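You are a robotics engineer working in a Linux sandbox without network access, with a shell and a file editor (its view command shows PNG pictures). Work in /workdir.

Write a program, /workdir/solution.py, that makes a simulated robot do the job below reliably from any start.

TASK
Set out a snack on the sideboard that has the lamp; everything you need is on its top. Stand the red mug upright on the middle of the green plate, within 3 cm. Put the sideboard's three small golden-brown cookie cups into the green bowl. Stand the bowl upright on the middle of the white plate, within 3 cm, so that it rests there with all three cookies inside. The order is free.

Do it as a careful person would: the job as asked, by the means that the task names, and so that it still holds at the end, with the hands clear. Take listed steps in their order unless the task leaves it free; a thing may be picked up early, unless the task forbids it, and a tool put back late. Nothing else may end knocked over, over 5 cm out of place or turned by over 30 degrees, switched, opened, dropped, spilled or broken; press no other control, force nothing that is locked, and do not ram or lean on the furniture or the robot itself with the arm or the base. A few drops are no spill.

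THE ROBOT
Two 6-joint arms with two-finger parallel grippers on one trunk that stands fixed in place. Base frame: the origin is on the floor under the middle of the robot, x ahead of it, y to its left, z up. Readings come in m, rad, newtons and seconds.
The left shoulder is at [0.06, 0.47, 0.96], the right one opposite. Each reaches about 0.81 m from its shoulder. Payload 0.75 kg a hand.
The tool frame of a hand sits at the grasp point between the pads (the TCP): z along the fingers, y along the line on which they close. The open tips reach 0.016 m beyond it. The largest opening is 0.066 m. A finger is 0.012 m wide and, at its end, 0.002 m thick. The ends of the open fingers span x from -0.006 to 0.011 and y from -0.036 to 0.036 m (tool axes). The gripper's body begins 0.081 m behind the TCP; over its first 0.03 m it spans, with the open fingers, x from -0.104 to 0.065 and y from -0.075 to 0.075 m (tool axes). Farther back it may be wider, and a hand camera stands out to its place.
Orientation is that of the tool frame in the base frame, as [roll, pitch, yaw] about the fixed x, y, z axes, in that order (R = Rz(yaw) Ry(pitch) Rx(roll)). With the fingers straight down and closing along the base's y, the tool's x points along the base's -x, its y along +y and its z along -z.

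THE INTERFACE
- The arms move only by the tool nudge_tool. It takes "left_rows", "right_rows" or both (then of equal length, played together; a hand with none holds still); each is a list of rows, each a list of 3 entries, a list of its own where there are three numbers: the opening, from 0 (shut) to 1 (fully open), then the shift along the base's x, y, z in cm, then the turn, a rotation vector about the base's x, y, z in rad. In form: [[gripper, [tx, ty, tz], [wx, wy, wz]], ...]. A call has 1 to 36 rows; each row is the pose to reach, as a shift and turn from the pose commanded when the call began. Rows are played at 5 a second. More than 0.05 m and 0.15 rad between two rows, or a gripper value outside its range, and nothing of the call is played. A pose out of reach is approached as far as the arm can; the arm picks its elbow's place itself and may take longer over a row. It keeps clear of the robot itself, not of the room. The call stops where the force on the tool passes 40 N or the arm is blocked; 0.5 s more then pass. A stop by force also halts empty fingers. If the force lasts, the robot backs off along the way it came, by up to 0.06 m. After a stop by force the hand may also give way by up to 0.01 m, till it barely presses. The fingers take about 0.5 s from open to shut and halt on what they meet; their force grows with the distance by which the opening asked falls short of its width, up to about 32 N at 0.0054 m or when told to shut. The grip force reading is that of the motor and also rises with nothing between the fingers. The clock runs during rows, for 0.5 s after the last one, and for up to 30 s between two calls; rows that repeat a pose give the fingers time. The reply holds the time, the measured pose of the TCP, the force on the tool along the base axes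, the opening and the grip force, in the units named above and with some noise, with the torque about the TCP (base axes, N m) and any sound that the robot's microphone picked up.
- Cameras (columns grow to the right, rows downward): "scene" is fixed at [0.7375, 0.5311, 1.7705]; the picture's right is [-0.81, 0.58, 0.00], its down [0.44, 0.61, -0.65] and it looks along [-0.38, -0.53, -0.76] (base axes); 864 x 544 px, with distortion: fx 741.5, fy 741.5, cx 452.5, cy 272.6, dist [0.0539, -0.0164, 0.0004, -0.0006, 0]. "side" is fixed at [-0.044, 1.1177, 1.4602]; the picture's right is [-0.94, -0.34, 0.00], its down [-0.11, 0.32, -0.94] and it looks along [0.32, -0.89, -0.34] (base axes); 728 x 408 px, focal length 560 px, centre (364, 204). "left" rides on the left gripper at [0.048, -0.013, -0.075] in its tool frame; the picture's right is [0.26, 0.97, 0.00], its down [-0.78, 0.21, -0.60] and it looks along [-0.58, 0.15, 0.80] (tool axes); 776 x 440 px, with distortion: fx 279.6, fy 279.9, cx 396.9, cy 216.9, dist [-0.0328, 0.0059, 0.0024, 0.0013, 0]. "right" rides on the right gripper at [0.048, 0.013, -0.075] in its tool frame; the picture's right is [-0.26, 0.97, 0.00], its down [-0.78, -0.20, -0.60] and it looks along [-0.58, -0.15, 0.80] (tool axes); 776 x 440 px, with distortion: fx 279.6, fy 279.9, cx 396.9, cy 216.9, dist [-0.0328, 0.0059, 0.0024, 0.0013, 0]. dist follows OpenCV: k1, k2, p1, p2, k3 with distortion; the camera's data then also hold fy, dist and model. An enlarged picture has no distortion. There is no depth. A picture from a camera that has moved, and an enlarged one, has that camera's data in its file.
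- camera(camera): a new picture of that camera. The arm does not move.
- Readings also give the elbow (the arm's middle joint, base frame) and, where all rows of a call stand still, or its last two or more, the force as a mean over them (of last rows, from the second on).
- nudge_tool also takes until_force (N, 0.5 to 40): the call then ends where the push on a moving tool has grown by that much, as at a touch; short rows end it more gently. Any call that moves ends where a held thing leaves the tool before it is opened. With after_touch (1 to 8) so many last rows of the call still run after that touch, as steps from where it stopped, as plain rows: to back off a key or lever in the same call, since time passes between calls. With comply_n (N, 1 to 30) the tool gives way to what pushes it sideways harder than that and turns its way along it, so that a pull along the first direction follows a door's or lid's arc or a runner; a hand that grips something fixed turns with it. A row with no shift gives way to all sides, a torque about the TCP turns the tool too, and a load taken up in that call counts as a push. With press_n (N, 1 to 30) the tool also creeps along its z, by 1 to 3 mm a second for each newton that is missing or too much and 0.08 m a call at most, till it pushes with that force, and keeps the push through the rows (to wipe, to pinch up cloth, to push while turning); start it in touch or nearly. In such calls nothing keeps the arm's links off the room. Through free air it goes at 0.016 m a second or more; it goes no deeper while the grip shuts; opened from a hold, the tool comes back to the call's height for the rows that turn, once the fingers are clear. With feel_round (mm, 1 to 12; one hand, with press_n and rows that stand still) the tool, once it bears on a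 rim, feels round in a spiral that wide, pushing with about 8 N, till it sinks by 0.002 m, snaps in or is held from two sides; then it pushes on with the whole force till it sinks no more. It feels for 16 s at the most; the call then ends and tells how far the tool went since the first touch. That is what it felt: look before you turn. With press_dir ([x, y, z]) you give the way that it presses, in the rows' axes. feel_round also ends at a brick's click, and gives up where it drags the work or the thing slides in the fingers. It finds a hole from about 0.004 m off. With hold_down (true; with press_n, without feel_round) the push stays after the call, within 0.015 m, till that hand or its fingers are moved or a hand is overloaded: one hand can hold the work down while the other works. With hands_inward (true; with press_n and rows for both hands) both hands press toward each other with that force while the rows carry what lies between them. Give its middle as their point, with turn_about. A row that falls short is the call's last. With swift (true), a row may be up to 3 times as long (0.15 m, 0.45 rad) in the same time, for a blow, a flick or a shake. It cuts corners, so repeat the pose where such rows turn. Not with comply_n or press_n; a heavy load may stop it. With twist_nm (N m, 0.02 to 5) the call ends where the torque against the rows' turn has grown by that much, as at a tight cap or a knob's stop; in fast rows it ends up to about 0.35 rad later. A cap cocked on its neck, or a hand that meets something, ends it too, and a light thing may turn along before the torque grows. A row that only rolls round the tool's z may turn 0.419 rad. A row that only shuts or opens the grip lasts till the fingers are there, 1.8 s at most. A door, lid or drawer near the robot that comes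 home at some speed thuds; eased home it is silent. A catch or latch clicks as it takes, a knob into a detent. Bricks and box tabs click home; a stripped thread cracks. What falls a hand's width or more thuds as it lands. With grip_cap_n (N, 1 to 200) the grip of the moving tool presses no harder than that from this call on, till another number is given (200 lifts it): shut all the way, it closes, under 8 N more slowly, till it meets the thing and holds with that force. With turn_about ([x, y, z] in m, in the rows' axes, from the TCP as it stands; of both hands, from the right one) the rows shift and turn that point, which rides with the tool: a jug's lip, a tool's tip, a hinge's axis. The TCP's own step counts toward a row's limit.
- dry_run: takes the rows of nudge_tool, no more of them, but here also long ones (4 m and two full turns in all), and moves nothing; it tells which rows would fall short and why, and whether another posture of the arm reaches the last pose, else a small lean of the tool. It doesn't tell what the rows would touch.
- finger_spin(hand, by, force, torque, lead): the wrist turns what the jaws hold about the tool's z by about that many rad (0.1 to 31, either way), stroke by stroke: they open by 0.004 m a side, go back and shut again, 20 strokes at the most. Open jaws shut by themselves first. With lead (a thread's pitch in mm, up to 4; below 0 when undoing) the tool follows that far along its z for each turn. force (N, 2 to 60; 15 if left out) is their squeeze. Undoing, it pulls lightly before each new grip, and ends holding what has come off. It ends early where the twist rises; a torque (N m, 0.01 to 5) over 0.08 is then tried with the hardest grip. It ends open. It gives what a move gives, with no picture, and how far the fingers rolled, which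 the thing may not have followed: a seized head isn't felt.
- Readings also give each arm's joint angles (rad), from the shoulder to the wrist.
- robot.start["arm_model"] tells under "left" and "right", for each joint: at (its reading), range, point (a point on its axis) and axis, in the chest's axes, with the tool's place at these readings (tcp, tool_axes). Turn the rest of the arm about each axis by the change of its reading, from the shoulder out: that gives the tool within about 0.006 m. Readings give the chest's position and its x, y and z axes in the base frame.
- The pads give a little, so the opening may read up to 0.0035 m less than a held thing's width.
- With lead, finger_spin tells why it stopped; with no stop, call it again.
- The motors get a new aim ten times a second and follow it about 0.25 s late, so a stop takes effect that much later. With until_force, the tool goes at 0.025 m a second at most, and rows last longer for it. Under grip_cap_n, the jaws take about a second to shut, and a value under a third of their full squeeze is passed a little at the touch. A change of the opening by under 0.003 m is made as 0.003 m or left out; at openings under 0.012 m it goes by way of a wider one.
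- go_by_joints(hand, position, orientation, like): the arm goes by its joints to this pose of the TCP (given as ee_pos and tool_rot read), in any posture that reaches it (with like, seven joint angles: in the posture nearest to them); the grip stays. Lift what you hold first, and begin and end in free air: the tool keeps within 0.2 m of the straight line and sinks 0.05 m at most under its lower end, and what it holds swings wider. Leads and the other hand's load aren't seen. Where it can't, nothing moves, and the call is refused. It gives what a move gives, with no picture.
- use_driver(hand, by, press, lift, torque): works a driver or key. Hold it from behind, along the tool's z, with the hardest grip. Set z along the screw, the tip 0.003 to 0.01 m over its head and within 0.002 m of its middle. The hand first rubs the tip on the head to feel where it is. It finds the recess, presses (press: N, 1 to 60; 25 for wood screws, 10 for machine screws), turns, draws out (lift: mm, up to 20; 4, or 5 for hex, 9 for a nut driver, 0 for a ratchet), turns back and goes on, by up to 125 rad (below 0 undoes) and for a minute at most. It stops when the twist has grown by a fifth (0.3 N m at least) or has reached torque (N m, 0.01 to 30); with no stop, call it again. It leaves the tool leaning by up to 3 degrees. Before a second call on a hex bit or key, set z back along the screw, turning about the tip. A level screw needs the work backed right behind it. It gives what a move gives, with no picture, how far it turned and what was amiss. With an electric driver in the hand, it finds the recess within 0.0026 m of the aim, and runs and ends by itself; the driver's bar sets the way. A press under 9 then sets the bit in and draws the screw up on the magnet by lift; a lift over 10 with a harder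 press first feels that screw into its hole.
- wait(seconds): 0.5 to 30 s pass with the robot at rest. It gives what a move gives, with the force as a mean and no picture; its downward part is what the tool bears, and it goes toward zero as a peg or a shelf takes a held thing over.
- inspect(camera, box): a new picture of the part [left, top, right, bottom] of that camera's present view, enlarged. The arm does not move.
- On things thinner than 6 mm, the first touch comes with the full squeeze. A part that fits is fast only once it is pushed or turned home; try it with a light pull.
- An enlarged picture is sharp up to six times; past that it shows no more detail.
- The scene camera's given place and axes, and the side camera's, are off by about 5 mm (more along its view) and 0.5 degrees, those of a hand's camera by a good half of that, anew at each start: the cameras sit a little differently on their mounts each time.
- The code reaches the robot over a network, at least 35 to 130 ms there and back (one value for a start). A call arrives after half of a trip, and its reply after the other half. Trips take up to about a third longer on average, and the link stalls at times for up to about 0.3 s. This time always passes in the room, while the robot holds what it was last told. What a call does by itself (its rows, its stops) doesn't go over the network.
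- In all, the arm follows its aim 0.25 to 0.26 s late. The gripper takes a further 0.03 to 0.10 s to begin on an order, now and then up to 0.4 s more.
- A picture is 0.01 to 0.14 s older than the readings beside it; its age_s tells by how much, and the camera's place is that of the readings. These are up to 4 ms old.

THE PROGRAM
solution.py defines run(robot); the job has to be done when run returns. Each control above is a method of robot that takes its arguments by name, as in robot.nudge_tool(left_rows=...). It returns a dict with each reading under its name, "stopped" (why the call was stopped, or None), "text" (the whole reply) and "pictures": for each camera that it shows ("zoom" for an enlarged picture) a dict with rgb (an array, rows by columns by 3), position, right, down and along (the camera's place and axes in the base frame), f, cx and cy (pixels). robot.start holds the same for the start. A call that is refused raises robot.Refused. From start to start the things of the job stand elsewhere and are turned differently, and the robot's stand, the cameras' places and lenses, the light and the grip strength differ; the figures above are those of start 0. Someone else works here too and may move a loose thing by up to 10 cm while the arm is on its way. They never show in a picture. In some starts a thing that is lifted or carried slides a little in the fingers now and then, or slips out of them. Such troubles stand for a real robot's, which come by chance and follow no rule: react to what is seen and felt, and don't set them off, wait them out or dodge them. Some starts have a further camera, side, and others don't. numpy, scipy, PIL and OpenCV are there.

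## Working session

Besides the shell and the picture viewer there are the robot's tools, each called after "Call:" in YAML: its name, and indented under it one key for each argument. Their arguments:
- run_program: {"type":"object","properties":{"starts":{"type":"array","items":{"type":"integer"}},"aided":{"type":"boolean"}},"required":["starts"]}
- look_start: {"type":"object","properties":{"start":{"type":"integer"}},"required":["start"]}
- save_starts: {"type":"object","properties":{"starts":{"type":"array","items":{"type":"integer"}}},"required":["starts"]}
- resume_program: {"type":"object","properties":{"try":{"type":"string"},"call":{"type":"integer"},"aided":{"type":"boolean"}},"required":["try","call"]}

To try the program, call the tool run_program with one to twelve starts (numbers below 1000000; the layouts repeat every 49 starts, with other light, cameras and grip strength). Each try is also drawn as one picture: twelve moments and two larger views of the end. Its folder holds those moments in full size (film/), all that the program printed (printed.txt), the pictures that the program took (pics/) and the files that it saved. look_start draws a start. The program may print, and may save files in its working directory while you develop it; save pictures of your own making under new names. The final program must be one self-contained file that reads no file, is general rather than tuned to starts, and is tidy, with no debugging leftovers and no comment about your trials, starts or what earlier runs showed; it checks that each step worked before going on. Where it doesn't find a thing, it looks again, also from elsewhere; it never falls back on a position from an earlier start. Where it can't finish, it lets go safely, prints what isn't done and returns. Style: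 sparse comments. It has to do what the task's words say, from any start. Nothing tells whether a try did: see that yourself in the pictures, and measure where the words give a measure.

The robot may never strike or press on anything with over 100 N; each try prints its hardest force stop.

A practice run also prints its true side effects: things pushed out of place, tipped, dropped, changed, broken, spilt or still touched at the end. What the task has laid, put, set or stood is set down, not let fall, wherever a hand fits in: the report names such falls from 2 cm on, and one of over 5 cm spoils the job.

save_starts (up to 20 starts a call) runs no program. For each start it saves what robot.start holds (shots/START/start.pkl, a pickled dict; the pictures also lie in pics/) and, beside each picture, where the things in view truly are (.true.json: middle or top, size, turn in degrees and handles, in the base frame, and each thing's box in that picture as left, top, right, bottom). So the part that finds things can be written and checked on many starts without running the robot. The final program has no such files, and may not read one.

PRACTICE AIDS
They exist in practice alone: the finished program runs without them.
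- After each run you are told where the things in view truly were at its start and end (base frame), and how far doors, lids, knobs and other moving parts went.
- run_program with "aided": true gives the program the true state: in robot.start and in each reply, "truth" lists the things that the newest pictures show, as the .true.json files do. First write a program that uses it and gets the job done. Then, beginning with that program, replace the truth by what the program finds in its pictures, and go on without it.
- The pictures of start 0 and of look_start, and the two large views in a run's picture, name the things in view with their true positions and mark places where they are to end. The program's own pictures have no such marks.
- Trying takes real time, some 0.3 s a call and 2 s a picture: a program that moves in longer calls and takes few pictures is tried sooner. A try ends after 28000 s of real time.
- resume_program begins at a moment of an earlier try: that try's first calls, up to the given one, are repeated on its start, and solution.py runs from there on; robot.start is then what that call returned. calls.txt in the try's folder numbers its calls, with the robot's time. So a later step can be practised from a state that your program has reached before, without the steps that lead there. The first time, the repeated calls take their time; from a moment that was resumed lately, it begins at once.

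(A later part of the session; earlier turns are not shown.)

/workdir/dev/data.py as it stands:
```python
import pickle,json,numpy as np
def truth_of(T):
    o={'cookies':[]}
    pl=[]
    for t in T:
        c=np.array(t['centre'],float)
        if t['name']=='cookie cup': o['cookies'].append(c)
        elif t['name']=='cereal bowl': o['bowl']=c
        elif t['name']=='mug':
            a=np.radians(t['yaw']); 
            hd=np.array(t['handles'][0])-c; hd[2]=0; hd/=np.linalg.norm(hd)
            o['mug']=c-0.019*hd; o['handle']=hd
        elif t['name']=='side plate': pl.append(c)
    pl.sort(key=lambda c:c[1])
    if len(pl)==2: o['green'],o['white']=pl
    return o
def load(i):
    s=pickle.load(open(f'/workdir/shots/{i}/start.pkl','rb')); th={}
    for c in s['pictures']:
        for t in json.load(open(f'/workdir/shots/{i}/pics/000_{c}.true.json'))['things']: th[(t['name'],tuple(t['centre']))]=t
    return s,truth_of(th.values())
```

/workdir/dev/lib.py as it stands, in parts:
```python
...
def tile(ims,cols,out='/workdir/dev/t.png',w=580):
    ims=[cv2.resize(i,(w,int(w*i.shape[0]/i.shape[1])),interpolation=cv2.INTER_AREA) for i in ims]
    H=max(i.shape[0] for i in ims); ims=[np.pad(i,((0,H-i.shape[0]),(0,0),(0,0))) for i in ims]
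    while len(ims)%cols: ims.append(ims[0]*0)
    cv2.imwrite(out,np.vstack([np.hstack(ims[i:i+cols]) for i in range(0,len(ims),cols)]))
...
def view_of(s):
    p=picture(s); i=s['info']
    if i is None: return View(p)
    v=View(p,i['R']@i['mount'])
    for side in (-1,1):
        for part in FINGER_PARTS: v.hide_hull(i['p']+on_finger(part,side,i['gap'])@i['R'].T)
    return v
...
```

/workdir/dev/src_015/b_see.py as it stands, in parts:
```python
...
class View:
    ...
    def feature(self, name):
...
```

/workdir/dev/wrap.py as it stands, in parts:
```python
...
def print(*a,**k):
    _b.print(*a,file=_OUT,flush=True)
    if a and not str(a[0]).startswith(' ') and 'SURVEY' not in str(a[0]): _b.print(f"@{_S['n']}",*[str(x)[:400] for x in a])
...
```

```bash
cd /workdir; cat src/c_move.py
```

```text
# ---------------------------------------------------------------- moving

def hand_frame(yaw, tilt, roll=0.0):
    """Tool axes with the fingers leaning by tilt from straight down toward yaw."""
    return Rotation.from_euler("ZYZ", [yaw, -tilt, roll]).as_matrix() @ np.diag([-1.0, 1.0, -1.0])


def rotation_vector(matrix):
    return Rotation.from_matrix(matrix).as_rotvec()


def hand_points(gap):
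    """Outermost points of the fingers and the gripper's body, tool axes."""
    finger = np.array([[x, y, z] for xs, y, z in (((0.0, 0.01), 0.002, 0.015), ((-0.008, 0.015), 0.011, -0.008),
                                                  ((-0.017, 0.02), 0.023, -0.036), ((-0.025, 0.03), 0.028, -0.058))
                       for x in xs])
    body = [[x, y, -0.081] for x, half in ((-0.104, 0.03), (-0.03, 0.075), (0.03, 0.075), (0.068, 0.035))
            for y in (-half, 0, half)]
    return np.vstack([on_finger(finger, -1, gap), on_finger(finger, 1, gap), body, [[0.06, 0, -0.065]]])


def clearance(points, things):
    """Least distance from these points to the things, taken as upright cylinders."""
    gaps = [np.maximum(apart(points, thing.middle) - thing.radius, points[:, 2] - thing.top).min() for thing in things]
    return min(gaps, default=1.0)


class Arm:
    def __init__(self, robot, name):
        self.robot, self.name, self.reply = robot, name, robot.start
        self.shoulder = np.add(robot.start["chest position"], robot.start["arm_model"][name]["point"][1])
        self.opening = 1.0
        self.load, self.held_gap, self.least_gap, self.taken = 0.0, 0.0, 0.0, None
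        self.mount, self.mount_trust = np.zeros(3), 0.0

    def reading(self, key):
        return np.asarray(self.reply[f"{self.name}_{key}"], float)

    @property
    def position(self):
        return self.reading("ee_pos")

    @property
    def frame(self):
        return Rotation.from_euler("xyz", self.reading("tool_rot")).as_matrix()

    @property
    def gap(self):
        return float(self.reading("finger_gap"))

    def toward(self, point):
        return bearing(point - self.shoulder)

    def stretch(self, position, frame):
        return np.linalg.norm(position - HAND * frame[:, 2] - self.shoulder)

    def eased(self, position, frame):
        """The frame, leaning outward as far as it takes to bring the position within easy reach."""
        for lean in np.arange(0, 0.9, 0.01):
            leaning = turn(lean * heading(self.toward(position) - np.pi / 2)) @ frame
            if self.stretch(position, leaning) <= STRETCH or leaning[2, 2] > -0.5:
                break
        return leaning

    def check_reach(self, position, frame):
        if self.stretch(position, self.eased(position, frame)) > UPPER_ARM + FOREARM:
            raise Trouble(f"the {self.name} arm does not reach that far")

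    def least_tilt(self, position):
        return np.arccos(np.clip(-self.eased(position, hand_frame(self.toward(position), 0))[2, 2], -1, 1))

    def posture(self, position, frame):
        """Angles, axes and pivots of waist, shoulder and elbow."""
        reach = position - HAND * frame[:, 2] - self.shoulder
        span = min(np.linalg.norm(reach), UPPER_ARM + FOREARM - 0.001)
        yaw = bearing(reach)
        rise = np.arctan2(reach[2], np.hypot(*reach[:2]))
        rise += np.arccos((UPPER_ARM ** 2 + span ** 2 - FOREARM ** 2) / (2 * UPPER_ARM * span))
        bend = np.arccos((span ** 2 - UPPER_ARM ** 2 - FOREARM ** 2) / (2 * UPPER_ARM * FOREARM))
        elbow = self.shoulder + UPPER_ARM * (np.cos(rise) * heading(yaw) + np.sin(rise) * UP)
        hinge = heading(yaw + np.pi / 2)
        return np.array([yaw, -rise, bend]), np.array([UP, hinge, hinge]), np.array([self.shoulder] * 2 + [elbow])

    def torques(self):
        _, axes, pivots = self.posture(self.position, self.frame)
        wrist = self.position - HAND * self.frame[:, 2]
        return np.cross(axes, wrist - pivots) @ self.reading("contact_force") + axes @ self.reading("torque")

    def play(self, shifts, twists=None, **options):
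        twists = np.zeros((len(shifts), 3)) if twists is None else twists
        rows = [[float(self.opening), (100 * shift).tolist(), twist.tolist()] for shift, twist in zip(shifts, twists)]
        self.reply = self.robot.nudge_tool(**{f"{self.name}_rows": rows}, **options)
        return not self.reply["stopped"]

    def between(self, position, frame, shares):
        """Poses along the straight way there; the hand turns relative to the waist."""
        first, last = self.position, np.asarray(position)
        local = turn(-self.toward(first) * UP) @ self.frame
        swing = rotation_vector(turn(-self.toward(last) * UP) @ frame @ local.T)
        places = [first + share * (last - first) for share in shares]
        return [(place, turn(self.toward(place) * UP) @ turn(share * swing) @ local)
                for place, share in zip(places, shares)]

    def follow(self, poses):
        """Plays the poses, each led by what the joints' friction will hold back."""
        torque = self.torques()
        angles = self.posture(self.position, self.frame)[0]
        aims, frames = [], []
        for place, frame in [(self.position, self.frame)] + poses:
            reached, axes, pivots = self.posture(place, frame)
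            levers = np.cross(axes, place - pivots)
            low, high = DRAG.T - self.load * levers[:, 2]
            pulled = torque - np.clip(8 * (reached - angles) / GIVE, -3, 3)
            torque, angles = np.clip(pulled, np.minimum(low, torque), np.maximum(high, torque)), reached
            lead = SAG - GIVE * torque
            aims.append(place + lead @ levers)
            frames.append(turn(lead @ axes) @ frame)
        return self.play(np.array(aims[1:]) - aims[0], rotation_vector(np.array(frames[1:]) @ frames[0].T))

    def move(self, position, frame=None, speed=0.09):
        frame = self.eased(position, self.frame if frame is None else frame)
        stops = 0
        while True:
            swing = np.linalg.norm(rotation_vector(frame @ self.frame.T))
            count = max(3, int(np.ceil(max(np.linalg.norm(position - self.position) / (speed / 5), swing / 0.07))))
            steps = np.linspace(0, 1, min(count, 36) + 1)[1:]
            shares = (steps - 0.4 * np.sin(2 * np.pi * steps) / (2 * np.pi)) * len(steps) / count
            arrived = self.follow(self.between(position, frame, shares))
            self.check_hold()
            stops += not arrived
            if stops > 1:
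                raise Trouble(f"the {self.name} arm was stopped: {self.reply['stopped']}")
            if arrived and count <= 36:
                return

    def slide_in(self, position, frame):
        for _ in range(2):
            self.move(position, frame, 0.04)
            short = np.linalg.norm(position - self.position)
            if short > 0.014:
                raise Trouble(f"something is in the way of the {self.name} hand")
            if short < 0.005:
                return

    def travel(self, position, frame, height=CLEAR_HEIGHT):
        """Goes there, crossing no lower than height."""
        if self.position[2] < height - 0.012:
            self.move(at_height(self.position, height))
        if position[2] < height - 0.004:
            self.move(at_height(position, height), frame)
        self.move(position, frame)

    def grip(self, opening, cap=None):
        self.opening = opening
        self.play(np.zeros((4 if opening == 0 else 2, 3)), **({} if cap is None else {"grip_cap_n": cap}))

    def take(self, thing, cap, widths, weight):
        """Shuts the fingers on a thing; gives its rim in tool axes."""
        self.grip(0, cap)
        self.held_gap, self.least_gap, self.taken = self.gap, 0.7 * widths[0], (self.position, self.frame)
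        if not widths[0] < self.gap < widths[1]:
            raise Trouble(f"the fingers missed the {NAMES[thing.kind]}")
        self.load = weight
        return (thing.rim - self.position) @ self.frame

    def check_hold(self):
        if self.load and self.gap < self.least_gap:
            self.load = 0.0
            raise Trouble(f"the {self.name} hand lost what it held")

    def let_go(self):
        self.load, self.taken = 0.0, None
        self.grip(0.88 if self.held_gap > 0.025 else 0.42)

    def release(self):
        self.let_go()
        self.move(self.position - 0.06 * unit(self.frame[:, 2] - 0.2 * UP), speed=0.05)

    def put_back(self):
        if self.load:
            position, frame = self.taken
            if apart(position, self.position) > 0.015:
                self.move(at_height(position, self.position[2]), frame)
            if self.position[2] > position[2] + 0.008:
                self.move(position + 0.006 * UP, frame, 0.03)
                self.lower(position[2] - 0.008, 0.006)
        if self.taken:
            self.release()

    def lower(self, floor, yielded):
        """Goes down to floor at most, till the arm has yielded so far to a support; tells whether it has."""
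        owed = 0.0
        while self.position[2] > floor and owed < yielded:
            before = self.position[2]
            free = self.play(np.array([-0.004 * UP]))
            self.check_hold()
            if not free:
                return True
            owed = max(0.0, owed + 0.0035 - (before - self.position[2]))
        return owed >= yielded

    def hide(self, view, position, frame):
        elbow = self.posture(position, frame)[2][2]
        wrist = position - HAND * frame[:, 2]
        for a, b in ((self.shoulder, elbow), (elbow, wrist), (wrist, position - 0.1 * frame[:, 2])):
            view.hide_balls(np.linspace(a, b, 12), 0.045)
        points = position + hand_points(self.gap) @ frame.T
        view.hide_hull(points[:16])
        view.hide_hull(np.vstack([points[16:], points[16:] - 0.06 * frame[:, 2]]))

    def view(self, fingers=FINGER_PARTS):
        picture = self.robot.camera(camera=self.name)["pictures"][self.name]
        if self.mount_trust < 0.85 and not self.load:
            mount, trust = mount_error(View(picture), self.position, self.frame, self.gap)
            if trust > max(self.mount_trust, 0.6):
                self.mount, self.mount_trust = mount, trust
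        view = View(picture, self.frame @ self.mount)
        for side in (-1, 1):
            for part in fingers:
                view.hide_hull(self.position + on_finger(part, side, self.gap) @ self.frame.T)
        return view
```

```bash
cd /workdir; cat src/d_job.py
```

```text
# ---------------------------------------------------------------- the job

class Job:
    def __init__(self, robot):
        self.robot = robot
        self.arms = {name: Arm(robot, name) for name in ("left", "right")}
        self.scene = robot.start["pictures"]["scene"]
        self.things, self.cookies, self.misses = {}, [], []
        self.placed, self.content = 0, np.zeros((0, 3))
        self.votes = np.zeros(48)
        self.bias_samples, self.obscured = [], set()
        self.stale, self.uncounted = True, False
        self.setbacks = (Trouble, robot.Refused, ValueError)

    @property
    def bias(self):
        """How far the hands' cameras place things from where the scene camera does."""
        return np.median(self.bias_samples, 0) if self.bias_samples else np.zeros(3)

    @property
    def counted(self):
        return min(3, round(len(self.content) / COOKIE_SPOTS))

    @property
    def filled(self):
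        return min(self.placed, self.counted)

    @property
    def handle(self):
        return spokes(48)[np.argmax(self.votes)] * (self.votes.max() > 0)

    def known(self, kind):
        if kind not in self.things:
            raise Trouble(f"the {NAMES[kind]} is not to be seen")
        return self.things[kind]

    def others(self, thing):
        return [other for other in list(self.things.values()) + self.cookies if apart(other.rim, thing.rim) > 0.02]

    def standing(self, kind, point):
        """An upright thing at this point, on the top or on a plate."""
        plates = [thing for name, thing in self.things.items() if name in PLATES.values() and kind in PLATES]
        floor = TOP + PLATE_FLOOR * any(apart(plate.rim, point) < 0.08 for plate in plates)
        return Thing(kind, at_height(point, floor + RIMS[kind][1]))

    # ------------------------------------------------------------ looking

    def rest(self, arm):
        """Parks an arm where it hides least from the scene camera."""
        def hidden(pose):
            view = View(self.scene)
            arm.hide(view, *pose)
            return round(np.isnan(view.read("pale", grid([0.27, -0.3], [0.7, 0.45], 0.02, TOP + 0.03))).mean(), 2)

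        yaws = (-0.65, -1.05, -1.45) if arm.name == "left" else (0.65, 0.0, -0.6, 1.05, 1.45)
        poses = [(at_height(arm.shoulder + 0.26 * heading(yaw), TOP + 0.19), hand_frame(yaw, 0)) for yaw in yaws]
        position, frame = min(poses, key=hidden)
        if np.linalg.norm(position - arm.position) > 0.03:
            arm.travel(position, frame)

    def hand(self, name):
        """That arm, with the other one out of its way."""
        self.rest(self.arms["right" if name == "left" else "left"])
        return self.arms[name]

    def scene_view(self, around=None, size=0.0):
        if around is None:
            picture = self.robot.camera(camera="scene")["pictures"]["scene"]
        else:
            wide = View(self.scene, self.bias)
            limit = np.array(wide.hidden.shape[::-1])
            half = np.minimum(wide.pixels(size, around) * np.array([1.3, 1.0]), limit / 2)
            middle = np.clip(wide.project(around), half, limit - half)
            box = np.array([middle - half, middle + half]).astype(int).ravel().tolist()
            picture = self.robot.inspect(camera="scene", box=box)["pictures"]["zoom"]
        view = View(picture, self.bias)
        for arm in self.arms.values():
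            arm.hide(view, arm.position, arm.frame)
        return view

    def sweep(self):
        """Views of the top from the hands' cameras, one place after another."""
        for name, x, y in LOOKOUTS:
            arm, position = self.hand(name), np.array([x, y, TOP + 0.21])
            arm.opening = 1.0
            arm.travel(position, hand_frame(arm.toward(position), 0))
            yield arm.view()

    def hide_vessels(self, view, kinds):
        for kind in kinds:
            if kind in PLATES and kind in self.things:
                view.hide_hull(self.things[kind].hull())

    def spot_things(self, view, found, enlarge):
        """Adds to found whichever of the bowl, the mug and the plates this view shows."""
        for kind in ("bowl", "mug", "green", "white"):
            if kind in found:
                continue
            self.hide_vessels(view, found)
            guesses = find_rims(view, kind)[:3]
            if kind in self.things:
                guesses.insert(int(bool(guesses) and guesses[0].trust > 0.7), self.things[kind])
            for guess in guesses:
                close = self.scene_view(guess.middle, guess.radius + 0.05) if enlarge else view
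                self.hide_vessels(close, found)
                seen = best_fit(close, self.standing(kind, guess.rim), 0.025, levelled=True)
                if seen and (enlarge or seen.trust > 0.7):
                    seen.scene = seen.rim - self.bias if enlarge else None
                    self.things[kind] = seen
                    found.append(kind)
                    break

    def survey(self):
        for arm in self.arms.values():
            self.rest(arm)
        found = []
        self.spot_things(self.scene_view(), found, True)
        for view in self.sweep() if len(found) < 4 else ():
            self.spot_things(view, found, False)
            if len(found) == 4:
                break
        self.things = {kind: self.things[kind] for kind in found}
        self.stale = False

    def search_cookies(self):
        for view in self.sweep():
            self.hide_vessels(view, PLATES)
            for guess in find_rims(view, "cookie", least=0.6):
                cookie = best_fit(view, guess, 0.008, levelled=True)
                if cookie and all(apart(cookie.rim, known.rim) > 0.04 for known in self.cookies) and sum(
                        apart(cookie.rim, miss.rim) < 0.035 for miss in self.misses) < 2:
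                    self.cookies.append(cookie)
            del self.cookies[3 - self.filled:]
            if self.cookies:
                return True
        return False

    def look_closely(self, arm, thing, within, view=None):
        view = view or arm.view()
        if thing.kind == "cookie":
            self.hide_vessels(view, ["bowl"])
        standing = self.standing(thing.kind, thing.rim)
        seen = best_fit(view, standing, within)
        if not seen:
            raise Trouble(f"the {NAMES[thing.kind]} is not where it was")
        if thing.scene is not None and apart(seen.rim, thing.scene) < 0.035:
            self.bias_samples.append(at_height(seen.rim - thing.scene, 0))
        if thing.kind == "mug":
            self.votes += handle_votes(view, seen)
        if thing.kind == "bowl" and arm.opening == 1:
            self.content = contents(view, seen)
        # Most of a seen change in height comes from the wrist's play.
        level = standing.rim[2] + np.clip(0.4 * (seen.rim[2] - standing.rim[2]), -0.005, 0.005)
        if thing.kind == "cookie":
            return Thing("cookie", view.at_level(seen.rim, level))
        self.things[thing.kind] = Thing(thing.kind, at_height(seen.rim, level), trust=seen.trust)
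        return self.things[thing.kind]

    def look_into_bowl(self):
        arm, bowl = self.hand("left"), self.known("bowl")
        yaw = arm.toward(bowl.rim)
        above = at_height(bowl.rim - 0.07 * heading(yaw), TOP + 0.16)
        arm.opening = 1.0
        arm.travel(above - 0.06 * arm.least_tilt(above) * heading(yaw), hand_frame(yaw, 0.05))
        self.look_closely(arm, bowl, 0.11)
        self.uncounted = False

    def crowding(self, spots, size):
        """Roughly the share of cookie round these spots of the bowl."""
        near = np.exp(-(apart(self.content, np.asarray(spots)[..., None, :]) / size) ** 2)
        return near.sum(-1) * 0.004 ** 2 / (np.pi * size ** 2)

    # ------------------------------------------------------------ handling

    def reach_for(self, arm, thing, plan, opening, near):
        """Brings the open fingers round a thing; plan gives the grasp's offset from its rim, and the tool's axes."""
        arm.opening = opening
        for attempt in range(4):
            offset, frame = plan(thing)
            arm.check_reach(thing.rim + offset, frame)
            arm.travel(thing.rim + offset - 0.085 * frame[:, 2], frame)
            before, thing = thing, self.look_closely(arm, thing, 0.11)
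            change = plan(thing)[0] - offset if attempt < 2 else 0
            if np.linalg.norm(thing.rim - before.rim + change) > 0.035:
                continue
            for _ in range(3):
                arm.move(thing.rim + offset - near * frame[:, 2], frame, 0.06)
                thing = self.look_closely(arm, thing, 0.02)
                if np.abs((thing.rim + offset - arm.position) @ frame[:, :2]).max() < 0.005:
                    arm.slide_in(thing.rim + offset, frame)
                    return thing
        raise Trouble(f"the hand could not be lined up with the {NAMES[thing.kind]}")

    def cookie_grasp(self, cookie):
        arm = self.arms["left"]
        tilt = np.clip(arm.least_tilt(at_height(self.known("bowl").rim, TOP + 0.08)), 0.1, 0.35)

        def frame(swing):
            return arm.eased(cookie.rim + 0.03 * UP, hand_frame(arm.toward(cookie.rim) + swing, tilt))

        def cost(swing):
            points = cookie.rim + 0.007 * UP + hand_points(WIDEST) @ frame(swing).T
            return 0.003 * abs(swing) - min(clearance(points, self.others(cookie)), 0.015)

        best = frame(min(np.linspace(-1.6, 1.6, 17), key=cost))
        return 0.007 * UP - best @ PAD, best

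    def cookie_place(self, yaw, tilt):
        """A free spot in the bowl, from its middle; the height at which a cookie meets the bowl there; tool axes."""
        if len(self.content) < 20:
            return -0.011 * heading(yaw), 0.011, hand_frame(yaw, tilt)

        def cost(choice):
            angle, swing = choice
            spot = 0.035 * heading(yaw + angle)
            fingers = spot - 0.02 * UP + hand_points(0.058)[:16] @ hand_frame(yaw + swing, tilt).T
            scrape = max(np.linalg.norm(fingers[fingers[:, 2] < 0], axis=1).max() - 0.064, 0)
            crowd = self.crowding(spot, 0.02) + 0.4 * self.crowding(fingers[[0, 1, 8, 9]], 0.008).mean()
            return crowd + 40 * scrape + 0.25 * abs(abs(angle) - 0.85) + 0.1 * abs(swing)

        angle, swing = min(itertools.product(np.linspace(-3, 3, 31), np.linspace(-1, 1, 9)), key=cost)
        return 0.035 * heading(yaw + angle), 0.024, hand_frame(yaw + swing, tilt)

    def put_cookie(self, arm):
        bowl = self.known("bowl")
        cookie = min(self.cookies, key=lambda cookie: apart(cookie.rim, bowl.rim))
        self.misses.append(cookie)
        cookie = self.reach_for(arm, cookie, self.cookie_grasp, 1.0, 0.035)
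        held = arm.take(cookie, 4, (0.028, 0.058), 0.3)
        self.cookies = [other for other in self.cookies if apart(other.rim, cookie.rim) > 0.035]
        self.misses.pop()
        hang, tilt = arm.position[2] - TOP, np.arccos(-arm.frame[2, 2])
        for _ in range(3):
            yaw = arm.toward(bowl.rim)
            arm.travel(at_height(bowl.rim - 0.04 * heading(yaw), TOP + 0.125), hand_frame(yaw, tilt), TOP + 0.125)
            view = arm.view()
            view.hide_balls([arm.position + arm.frame @ held], 0.029)
            before, bowl = bowl, self.look_closely(arm, bowl, 0.11, view)
            if apart(before.rim, bowl.rim) < 0.03:
                break
        spot, floor, frame = self.cookie_place(yaw, tilt)
        spot, rest = bowl.rim + spot - frame @ held, self.standing("bowl", bowl.rim).foot[2] + floor + hang
        arm.move(at_height(spot, TOP + 0.118), frame)
        arm.move(at_height(spot, rest + 0.03), frame, 0.05)
        arm.move(at_height(spot, rest + 0.014), frame, 0.04)
        arm.lower(rest - 0.001, 0.004)
        self.placed += 1
        arm.release()
        self.look_into_bowl()

    def bowl_grasp(self, bowl):
        arm = self.arms["left"]

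        def grasp(swing):
            yaw = arm.toward(bowl.rim) + swing
            frame = arm.eased(bowl.rim - 0.068 * heading(yaw), hand_frame(yaw, 0.42, np.pi / 2))
            return -0.068 * heading(yaw) - 0.016 * UP - frame @ PAD, frame

        def cost(swing):
            offset, frame = grasp(swing)
            room = clearance(bowl.rim + offset + hand_points(0.03) @ frame.T, self.others(bowl))
            return self.crowding(0.72 * offset, 0.012) + 0.25 * abs(swing) - 60 * min(room, 0.015)

        return grasp(min(np.linspace(-0.8, 0.8, 9), key=cost))

    def mug_grasp(self, mug):
        arm = self.arms["right"]
        tilt = max(0.35, arm.least_tilt(at_height(self.known("green").rim, TOP + 0.115)))
        yaw = arm.toward(mug.rim)
        side = heading(yaw + np.pi / 2)
        if self.handle @ side > 0.6:
            side = -side
        frame = hand_frame(yaw, tilt)
        return 0.037 * side - 0.014 * UP - frame @ PAD, frame

    def check_carried(self, arm, gripped, plate):
        """The vessel as it hangs in the fingers; one that has slid far is to be set down on the nearest flat spot."""
        thing, slid = gripped, abs(arm.gap - arm.held_gap) > 0.0015
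        if gripped.kind == "mug":
            seen = find_held(arm.view(fingers=()), gripped, arm.position)
            slid = seen.trust < 0.4 or seen.tilt > 0.28 or (gripped.middle - seen.middle)[2] > 0.016
            thing = seen if seen.trust >= 0.4 else gripped
        if not slid:
            return thing
        foot, off = thing.foot, apart(thing.foot, plate.rim)
        target = arm.position + foot - gripped.foot
        if 0.05 < off < 0.13:
            target += (foot - plate.rim) * ((0.03 if off < 0.105 else 0.145) / off - 1)
            arm.move(arm.position + 0.02 * UP, speed=0.04)
        arm.taken = at_height(target, arm.taken[0][2]), arm.frame
        raise Trouble(f"the {thing.kind} slid in the fingers")

    def sight_held(self, arm, guess, plate):
        """The foot of the held vessel and its plate, from one picture where that can be."""
        view = self.scene_view(plate.rim + 0.03 * UP, 0.21)
        thing = best_fit(view, guess, 0.03, levelled=True) or guess
        view.hide_hull(thing.hull())
        slope = (thing.axis - guess.axis)[:2] @ (arm.position - thing.rim)[:2]
        foot = view.at_level(thing.rim, guess.rim[2] + slope) + thing.foot - thing.rim
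        if guess.kind == "mug":
            foot = (foot + guess.foot) / 2 if apart(foot, guess.foot) < 0.02 else guess.foot
        seen = best_fit(view, plate, 0.11, levelled=True)
        if not seen:
            view = arm.view()
            view.hide_hull(guess.hull())
            seen = best_fit(view, plate, 0.11, levelled=True)
            seen = seen if seen and seen.trust > 0.8 else None
        # A plate that the last survey found again after such a miss is only hidden by the arm.
        if not seen and plate.kind not in self.obscured:
            self.obscured.add(plate.kind)
            raise Trouble(f"the {NAMES[plate.kind]} is not to be seen")
        return foot, seen or plate

    def stand_on_plate(self, arm, kind, plan):
        plate = self.known(PLATES[kind])
        self.votes[:] *= kind != "mug"
        thing = self.reach_for(arm, self.known(kind), plan, 0.44, 0.042)
        held, axis = arm.take(thing, 200, (0.003, 0.02), 3.0), UP @ arm.frame

        def carried():
            return self.check_carried(arm, Thing(kind, arm.position + arm.frame @ held, arm.frame @ axis), plate)

        rest = arm.position[2] + TOP + PLATE_FLOOR - self.standing(kind, thing.rim).foot[2]
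        spin = turn((arm.toward(plate.rim) - bearing(arm.frame[:, 2])) * UP)
        frame, handle = spin @ arm.frame, spin @ self.handle * (kind == "mug")
        arm.move(at_height(arm.position, rest + 0.03))
        thing = carried()
        height = np.clip(arm.position[2] + TOP + 0.038 - thing.bottom, rest + 0.033, rest + 0.055)
        for _ in range(3):
            # In short stages, so that a vessel that has slid down is not dragged along.
            above = at_height(plate.rim - frame @ held, height)
            stages = np.linspace(0, 1, int(apart(above, arm.position) / 0.035) + 2)[1:]
            for position, turned in arm.between(above, frame, stages):
                arm.move(at_height(position, height), turned)
                thing = carried()
            before, (foot, plate) = plate, self.sight_held(arm, thing, plate)
            if apart(before.rim, plate.rim) < 0.04:
                break
        target = arm.position + plate.rim - foot - 0.008 * handle
        arm.move(at_height(target, height - 0.013), frame, 0.04)
        arm.move(at_height(target, rest + 0.008), frame, 0.04)
        arm.lower(rest - 0.01, 0.008)
        self.things.update({kind: self.standing(kind, plate.rim), plate.kind: plate})
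        if kind == "mug":
            self.votes = spokes(48) @ handle
        arm.release()

    # ------------------------------------------------------------ the plan

    def done(self, goal):
        if goal == "cookies":
            return self.filled == 3
        if goal not in self.things or PLATES[goal] not in self.things:
            return False
        thing, plate = self.things[goal], self.things[PLATES[goal]]
        bulk = thing.middle + 0.019 * self.handle * (goal == "mug")
        return apart(thing.middle, plate.rim) < 0.022 and apart(bulk, plate.rim) < 0.025 and thing.tilt < 0.15

    def take_stock(self):
        for arm in self.arms.values():
            arm.put_back()
        if self.stale:
            self.survey()
        if self.uncounted:
            self.look_into_bowl()

    def advance(self, goal):
        """Takes one step toward a goal; False where there is none to take."""
        if goal == "bowl":
            self.stand_on_plate(self.hand("left"), "bowl", self.bowl_grasp)
            self.look_into_bowl()
        elif goal == "mug":
            self.stand_on_plate(self.hand("right"), "mug", self.mug_grasp)
        elif self.cookies or self.search_cookies():
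            self.put_cookie(self.hand("left"))
        else:
            self.placed, self.stale = max(self.placed, self.counted), True
            return False
        self.stale = goal != "cookies" or self.done(goal)
        return True

    def pursue(self, goal):
        for _ in range(7 if goal == "cookies" else 4):
            try:
                self.take_stock()
                if self.done(goal) or not self.advance(goal):
                    return
            except self.setbacks as trouble:
                print(f"Looking again: {trouble}.")
                self.cookies, self.stale, self.uncounted = [], True, goal != "mug"

    def clear_away(self, arm):
        try:
            arm.put_back()
            self.rest(arm)
        except self.setbacks:
            arm.let_go()

    def finish(self):
        for arm in self.arms.values():
            self.clear_away(arm)
        if self.stale:
            with contextlib.suppress(*self.setbacks):
                self.survey()
        for goal, wording in GOALS.items():
            if not self.done(goal):
                print(f"Not done: {wording}.")


def run(robot):
    job = Job(robot)
    for goal in 2 * list(GOALS):
        job.pursue(goal)
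    job.finish()
```

```bash
cd /workdir; cat dev/wrap.py; cat dev/lib.py; cat dev/mugset.py; ls dev; ls runs | tail -30
```

```text
# ================= dev logging
import pickle as _pk, time as _time, traceback as _tb
import builtins as _b
_OUT=open('log.txt','w')
def print(*a,**k):
    _b.print(*a,file=_OUT,flush=True)
    if a and not str(a[0]).startswith(' ') and 'SURVEY' not in str(a[0]): _b.print(f"@{_S['n']}",*[str(x)[:400] for x in a])
_LOG=[]; _S={'n':0,'T':None,'prev':{}, 't':0}
def _f(v,k=1000): return '['+' '.join(f'{x*k:.0f}' for x in np.ravel(v))+']'
def _true(kind,near=None):
    T=_S['T'] or []
    nm={'cookie':'cookie cup','bowl':'cereal bowl','mug':'mug'}.get(kind,'side plate'); o=[]
    for t in T:
        if t['name']!=nm: continue
        c=np.array(t['centre'],float)
        if kind=='mug' and t.get('handles'):
            h=np.array(t['handles'][0])-c; h[2]=0; c=c-0.019*unit(h)
        c[2]+={'cookie':0.004,'bowl':0.034,'mug':0.047}.get(kind,0.009); o.append((c,t['tilt']))
    if near is not None and o: return min(o,key=lambda x:apart(x[0],near))
    return o
def _err(th):
    t=_true(th.kind,th.rim)
    return f"{th.kind}{_f(th.rim)} tr{th.trust:.2f} tl{np.degrees(th.tilt):.0f}"+(f" e{_f(th.rim-t[0])}/{t[1]}" if t else '')
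class _Proxy:
    def __init__(s,r): s._r=r; s.start=r.start; s.Refused=r.Refused; _S['T']=r.start.get('truth')
    def __getattr__(s,name):
        fn=getattr(s._r,name)
        def call(**kw):
            r=fn(**kw); _S['n']+=1; _S['t']=r.get('time_s',_S['t'])
            if r.get('truth'):
                old=_S['T'] or []; _S['T']=r['truth']
                for t in r['truth']:
                    if t['name'] not in('cookie cup','cereal bowl','mug','side plate'): continue
                    same=[o for o in old if o['name']==t['name']]
                    if not same: continue
                    o=min(same,key=lambda o:np.linalg.norm(np.subtract(o['centre'],t['centre'])))
                    d=np.linalg.norm(np.subtract(o['centre'],t['centre']))
                    if d>0.006 or abs(o['tilt']-t['tilt'])>8: print(f"      ~{_S['n']} {t['name']} {_f(t['centre'])} tilt {t['tilt']} d{d*1000:.0f}")
            if r.get('stopped'): print(f"!!STOP",r['stopped'][:150])
            for k in r:
                if 'sound' in k and r[k]: print(f"!!SOUND",r[k])
            _LOG.append((_S['n'],name,kw,{k:v for k,v in r.items() if k!='pictures'}))
            return r
        return call
def _wrap(cls,name,after):
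    fn=getattr(cls,name)
    def w(self,*a,**k):
        o=fn(self,*a,**k); after(self,o,*a,**k); return o
    setattr(cls,name,w)
_wrap(Arm,'move',lambda s,o,p,*a,**k: print(f"   {_S['n']} {_S['t']:.0f}s {s.name[0]} mv{_f(p)} e{_f(s.position-p)} F{_f(s.reading('contact_force'),1)} g{s.gap*1000:.1f}"))
_wrap(Arm,'grip',lambda s,o,*a,**k: print(f"  {_S['n']} grip {a} g{s.gap*1000:.1f} f{s.reading('gripper_force')} at{_f(s.position)}"))
_wrap(Arm,'lower',lambda s,o,*a,**k: print(f"  {_S['n']} lower {_f(a)} {o} at{_f(s.position)}"))
def _viewlog(s,o,*a,**k): _LOG.append((_S['n'],'view',{},dict(hand=s.name,p=s.position,R=s.frame,gap=s.gap,mount=s.mount,mt=s.mount_trust,load=s.load)))
_wrap(Arm,'view',_viewlog)
_wrap(Job,'look_closely',lambda s,o,arm,*a,**k: print(f"  {_S['n']} look {_err(o)} mt{arm.mount_trust:.2f}"+(f" handle{_f(s.handle[:2],100)} v{s.votes.max():.2f}" if o.kind=='mug' else '')))
_wrap(Job,'survey',lambda s,o,*a,**k: print(f"{_S['n']} SURVEY bias{_f(s.bias[:2])} "+' | '.join(_err(t) for t in list(s.things.values())+s.cookies)))
_wrap(Job,'look_into_bowl',lambda s,o,*a,**k: print(f"  {_S['n']} content {len(s.content)} filled {s.filled}"))
_bf=best_fit
def best_fit(view,g,within,levelled=False):
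    o=_bf(view,g,within,levelled)
    _LOG.append((_S['n'],'fit',{},dict(kind=g.kind,guess=g.rim.copy(),axis=g.axis.copy(),within=within,levelled=levelled,origin=view.origin.copy(),hidden=np.packbits(view.hidden>0),out=None if o is None else (o.rim.copy(),o.axis.copy(),o.trust))))
    if levelled or o is None: print(f"  {_S['n']} fit {g.kind}{_f(g.rim)} ->",_err(o) if o else None)
    return o
_wrap(Job,'sight_held',lambda s,o,arm,g,*a,**k: print(f"  held guess foot{_f(g.foot)} used foot{_f(o[0])} plate{_f(o[1].rim)}"))
_fh=find_held
def find_held(view,mug,pinch):
    o=_fh(view,mug,pinch); print(f"  {_S['n']} tracked {_err(o)} drop {(mug.middle-o.middle)[2]*1000:.0f} bottom {(o.bottom-TOP)*1000:.0f}"); return o
_tk=Arm.take
def _tk2(self,thing,*a):
    o=_tk(self,thing,*a); _LOG.append((_S['n'],'took',{},dict(kind=thing.kind,rim=thing.rim.copy(),p=self.position,R=self.frame))); return o
Arm.take=_tk2
_wrap(Job,'search_cookies',lambda s,o,*a,**k: print(f"{_S['n']} SURVEY cookies "+' | '.join(_err(t) for t in s.cookies)))
_wrap(Job,'cookie_place',lambda s,o,yaw,*a,**k: print(f"  place ang {wrap(bearing(o[0])-yaw):.2f} swing {wrap(bearing(o[2][:,2])-yaw):.2f} crowd {s.crowding(o[0],0.02):.2f}"))
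_wrap(Job,'stand_on_plate',lambda s,o,*a,**k: print(f"  handle {_f(s.handle,100)}"))
_run=run
def run(robot):
    t0=_time.time()
    try: _run(_Proxy(robot))
    except Exception: _tb.print_exc(); print('CRASH',_tb.format_exc()[-900:])
    finally:
        import gzip as _gz
        _pk.dump(_LOG,_gz.open('log.pkl.gz','wb'))
    print(f"END {_S['n']} calls {_S['t']:.0f}s real {_time.time()-t0:.0f}")
import sys,glob,warnings
warnings.simplefilter('ignore')
src=''.join(open(f).read() for f in sorted(glob.glob('/workdir/src/*.py')))
exec(compile(src,'sol','exec'),globals())
from data import load,truth_of
np.set_printoptions(precision=1,suppress=True,linewidth=220)
def pose(r,h): return np.array(r[h+'_ee_pos']), Rotation.from_euler('xyz',r[h+'_tool_rot']).as_matrix()
def draw(im,view,t,col=(255,255,0)):
    out=spokes(60)@turn(unit(np.cross(UP,t.axis))*t.tilt).T
    uv=view.project(outline(t.kind,t.rim,t.axis,view.origin)[0])
    cv2.polylines(im,[(uv*16).astype(np.int32)],True,col,1,cv2.LINE_AA,4)
def tile(ims,cols,out='/workdir/dev/t.png',w=580):
    ims=[cv2.resize(i,(w,int(w*i.shape[0]/i.shape[1])),interpolation=cv2.INTER_AREA) for i in ims]
    H=max(i.shape[0] for i in ims); ims=[np.pad(i,((0,H-i.shape[0]),(0,0),(0,0))) for i in ims]
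    while len(ims)%cols: ims.append(ims[0]*0)
    cv2.imwrite(out,np.vstack([np.hstack(ims[i:i+cols]) for i in range(0,len(ims),cols)]))
import pickle,json,os
def logof(d):
    import gzip
    return pickle.load(gzip.open(d+'/log.pkl.gz','rb') if os.path.exists(d+'/log.pkl.gz') else open(d+'/log.pkl','rb'))
def shots(run):
    """yields dicts: n, cam, pic, info (hand view), truth (list), last reading"""
    d=glob.glob(f'/workdir/runs/{run}*')[0] if not str(run).startswith('/') else run
    L=logof(d); files=[f for f in sorted(glob.glob(d+'/pics/*.png'),key=lambda f:int(os.path.basename(f).split('_')[0])) if not os.path.basename(f).startswith('000')]
    k=0; last=None; out=[]
    for j,(n,name,kw,r) in enumerate(L):
        if name=='nudge_tool': last=r
        if name in('camera','inspect'):
            f=files[k]; k+=1
            info=L[j+1][3] if j+1<len(L) and L[j+1][1]=='view' else None
            out.append(dict(n=n,cam=kw['camera'],file=f,info=info,truth=r.get('truth'),last=last,run=os.path.basename(d),fits=[e[3] for e in L if e[1]=='fit' and e[0]==n]))
    return out
def picture(s):
    p=json.load(open(s['file'][:-4]+'.json')); p['rgb']=cv2.imread(s['file'])[:,:,::-1]; return p
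def view_of(s):
    p=picture(s); i=s['info']
    if i is None: return View(p)
    v=View(p,i['R']@i['mount'])
    for side in (-1,1):
        for part in FINGER_PARTS: v.hide_hull(i['p']+on_finger(part,side,i['gap'])@i['R'].T)
    return v
def bgr(s,txt=''):
    im=cv2.imread(s['file']); cv2.putText(im,f"{s['run'][:3]}:{s['n']} {txt}",(5,25),0,0.8,(0,255,255),2); return im
def true_things(s,name):
    return [t for t in s['truth'] if t['name']==name]

def view_for(s,f):
    v=View(picture(s)); v.origin=f['origin']; v.hidden=np.unpackbits(f['hidden'])[:v.hidden.size].reshape(v.hidden.shape).copy(); return v
from lib import *
def axis_of(t):
    c=np.array(t['centre']); h=np.array(t['handles'][0])-c; h[2]=0
    return c-0.019*unit(h)+[0,0,0.047]
def build():
    D=[]
    for d in sorted(glob.glob('/workdir/runs/0*')):
        k=int(os.path.basename(d)[:3])
        if k<9 or k in(11,): continue
        try: S=shots(d)
        except Exception as e: print(d,e); continue
        bad=0
        for s in S:
            if s['cam']!='right' or not s['info'] or s['info']['load'] or not s['truth']: continue
            m=true_things(s,'mug'); f=[f for f in s['fits'] if f['kind']=='mug' and not f['levelled']]
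            if not m or not f or m[0]['tilt']>14: continue
            f=f[0]; bad+=f['out'] is None
            if bad>3 and f['out'] is None: continue
            s=dict(s); s['fit']={k:v for k,v in f.items() if k!='hidden'}; s['true']=axis_of(m[0]); s['tilt']=m[0]['tilt']; s['fits']=s['truth']=s['last']=None
            D.append(s)
    pickle.dump(D,open('mugset.pkl','wb')); print(len(D),sum(s['fit']['out'] is None for s in D))
if __name__=='__main__': build()
an1.py
an2.py
ck.pkl
ck.py
data.py
dbg.py
exp_hop.py
exp_mug.py
exp_resume.py
exp_slide.py
gaps.py
held.pkl
kin.py
lib.py
mugset.pkl
mugset.py
ov.py
reg.py
s0.png
s1.png
sheet.py
show.py
slides.py
src_015
t.png
t1.py
t10.py
t11.py
t12.py
t13.py
t14.py
t15.py
t16.py
t17.py
t18.py
t19.py
t2.png
t2.py
t20.py
t21.py
t22.py
t23.py
t24.py
t25.py
t3.py
t4.py
t5.py
t6.py
t7.py
t8.py
t9.py
t_cam.py
t_geo.py
t_mount.py
t_mount2.py
t_mount3.py
t_mug.py
t_scene.py
tile.py
wrap.py
015_start60
015_start61
015_start62
015_start63
015_start64
015_start65
015_start66
015_start67
015_start68
015_start69
016_start15
016_start36
016_start63
016_start66
017_start1
017_start20
017_start3
017_start5
018_start70
018_start71
018_start72
018_start73
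018_start74
018_start75
018_start76
018_start77
018_start78
018_start79
018_start80
018_start81
```

```bash
cd /workdir/dev; cat t25.py; cat > t26.py <<'E'
from lib import *
D=pickle.load(open('mugset.pkl','rb'))
print(len(D))
err=[]
for i,s in enumerate(D):
    o=s['fit']['out']
    v=None
    if o is None: print(i,s['run'],s['n'],'miss',s['tilt'],s['fit']['within'], (s['fit']['origin']-s['true'])*1000, (s['fit']['guess']-s['true'])*1000); continue
    e=o[0]-s['true']; err.append(e)
    if np.linalg.norm(e[:2])>0.022: print(i,s['run'],s['n'],'err',e*1000,s['tilt'],round(o[2],2),(s['fit']['origin']-s['true'])*1000)
err=np.array(err); print(err.mean(0)*1000,err.std(0)*1000)
E
python3 t26.py
```

```text
from lib import *
D=pickle.load(open('mugset.pkl','rb'))
tr=np.array([s['fit']['out'][2] if s['fit']['out'] else 0 for s in D]); print(np.percentile(tr,[2,5,10,25,50,75])*100)
idx=np.argsort(tr)[[0,3,6,9,12,15,18,21,24]]
ims=[]
for i in idx:
    s=D[i]; v=view_of(s); r=np.nan_to_num(v.feature('red'))
    a=cv2.imread(s['file'])[:260,60:480]; b=cv2.applyColorMap(np.clip(r*128,0,255).astype(np.uint8),cv2.COLORMAP_TURBO)[:260,60:480]
    im=np.hstack([a,b]); cv2.putText(im,f"{s['run']}:{s['n']}",(5,250),0,0.7,(0,255,255),2); ims.append(im)
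tile(ims[:8],2,w=640)
357
321 018_start70 175 miss 11 0.02 [-88.2 -28.   13.8] [ 18.  -10.2  -5. ]
323 018_start70 186 miss 11 0.02 [-92.3 -31.   11.9] [ 14.9 -11.   -5. ]
325 018_start70 197 miss 11 0.11 [ -68.8 -107.8   50.2] [18.1 -9.6 -5. ]
340 018_start76 135 miss 0 0.11 [-97.8 -50.6 108.2] [-4.6  4.   0. ]
341 018_start76 143 miss 0 0.11 [-98.2 -51.7 108.3] [-5.   4.2  0. ]
342 018_start76 151 miss 0 0.11 [-99.4 -52.5 107.7] [-4.9  4.1  0. ]
350 018_start79 121 miss 0 0.11 [-117.8  -36.3   99.7] [-3.8  2.2  0. ]
351 018_start79 129 miss 0 0.11 [-118.7  -36.1   98.9] [-3.8  2.1  0. ]
352 018_start79 137 miss 0 0.11 [-119.5  -36.2  100.6] [-3.8  2.2  0. ]
[ 1.8 -1.2  0.6] [4.5 5.  4.8]
```

```bash
cd /workdir/dev; cat > t27.py <<'E'
from lib import *
D=pickle.load(open('mugset.pkl','rb'))
idx=[321,325,340,350,10,100,200,319]
ims=[]
for i in idx:
    s=D[i]; v=view_of(s); r=np.nan_to_num(v.feature('red'))
    a=cv2.imread(s['file'])[:330,100:620]; b=cv2.applyColorMap(np.clip(r*128,0,255).astype(np.uint8),cv2.COLORMAP_TURBO)[:330,100:620]
    im=np.hstack([a,b]); cv2.putText(im,f"{s['run']}:{s['n']}",(5,320),0,0.7,(0,255,255),2); ims.append(im)
tile(ims[:8],2,w=800)
E
python3 t27.py
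```

```text
(no output)
```

View /workdir/dev/t.png

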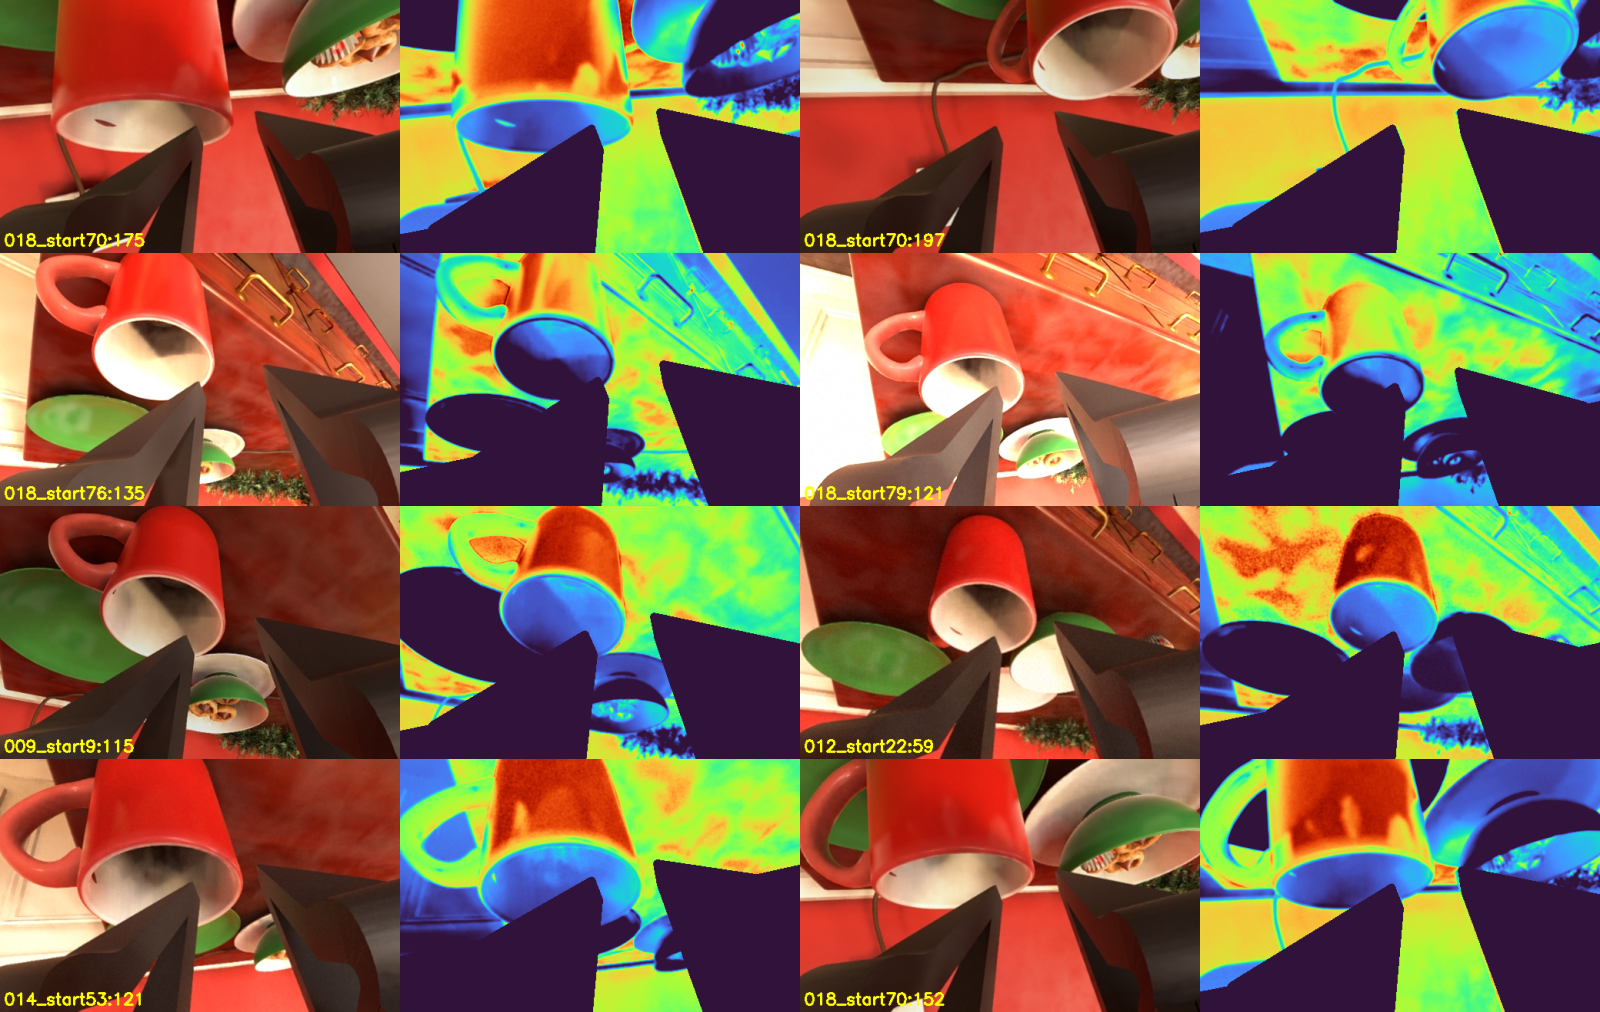

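```bash
cd /workdir/dev; cat > t27.py <<'E'
from lib import *
D=pickle.load(open('mugset.pkl','rb'))
idx=[321,325,340,350,10,100,200,319]
ims=[]
for i in idx:
    s=D[i]; v=view_of(s); r=np.nan_to_num(v.feature('glow'))-3.2
    a=cv2.imread(s['file'])[:330,100:620]; b=cv2.applyColorMap(np.clip(r*110,0,255).astype(np.uint8),cv2.COLORMAP_TURBO)[:330,100:620]
    im=np.hstack([a,b]); cv2.putText(im,f"{s['run']}:{s['n']}",(5,320),0,0.7,(0,255,255),2); ims.append(im)
tile(ims[:8],2,w=800)
E
python3 t27.py; nproc
```

```text
2
```

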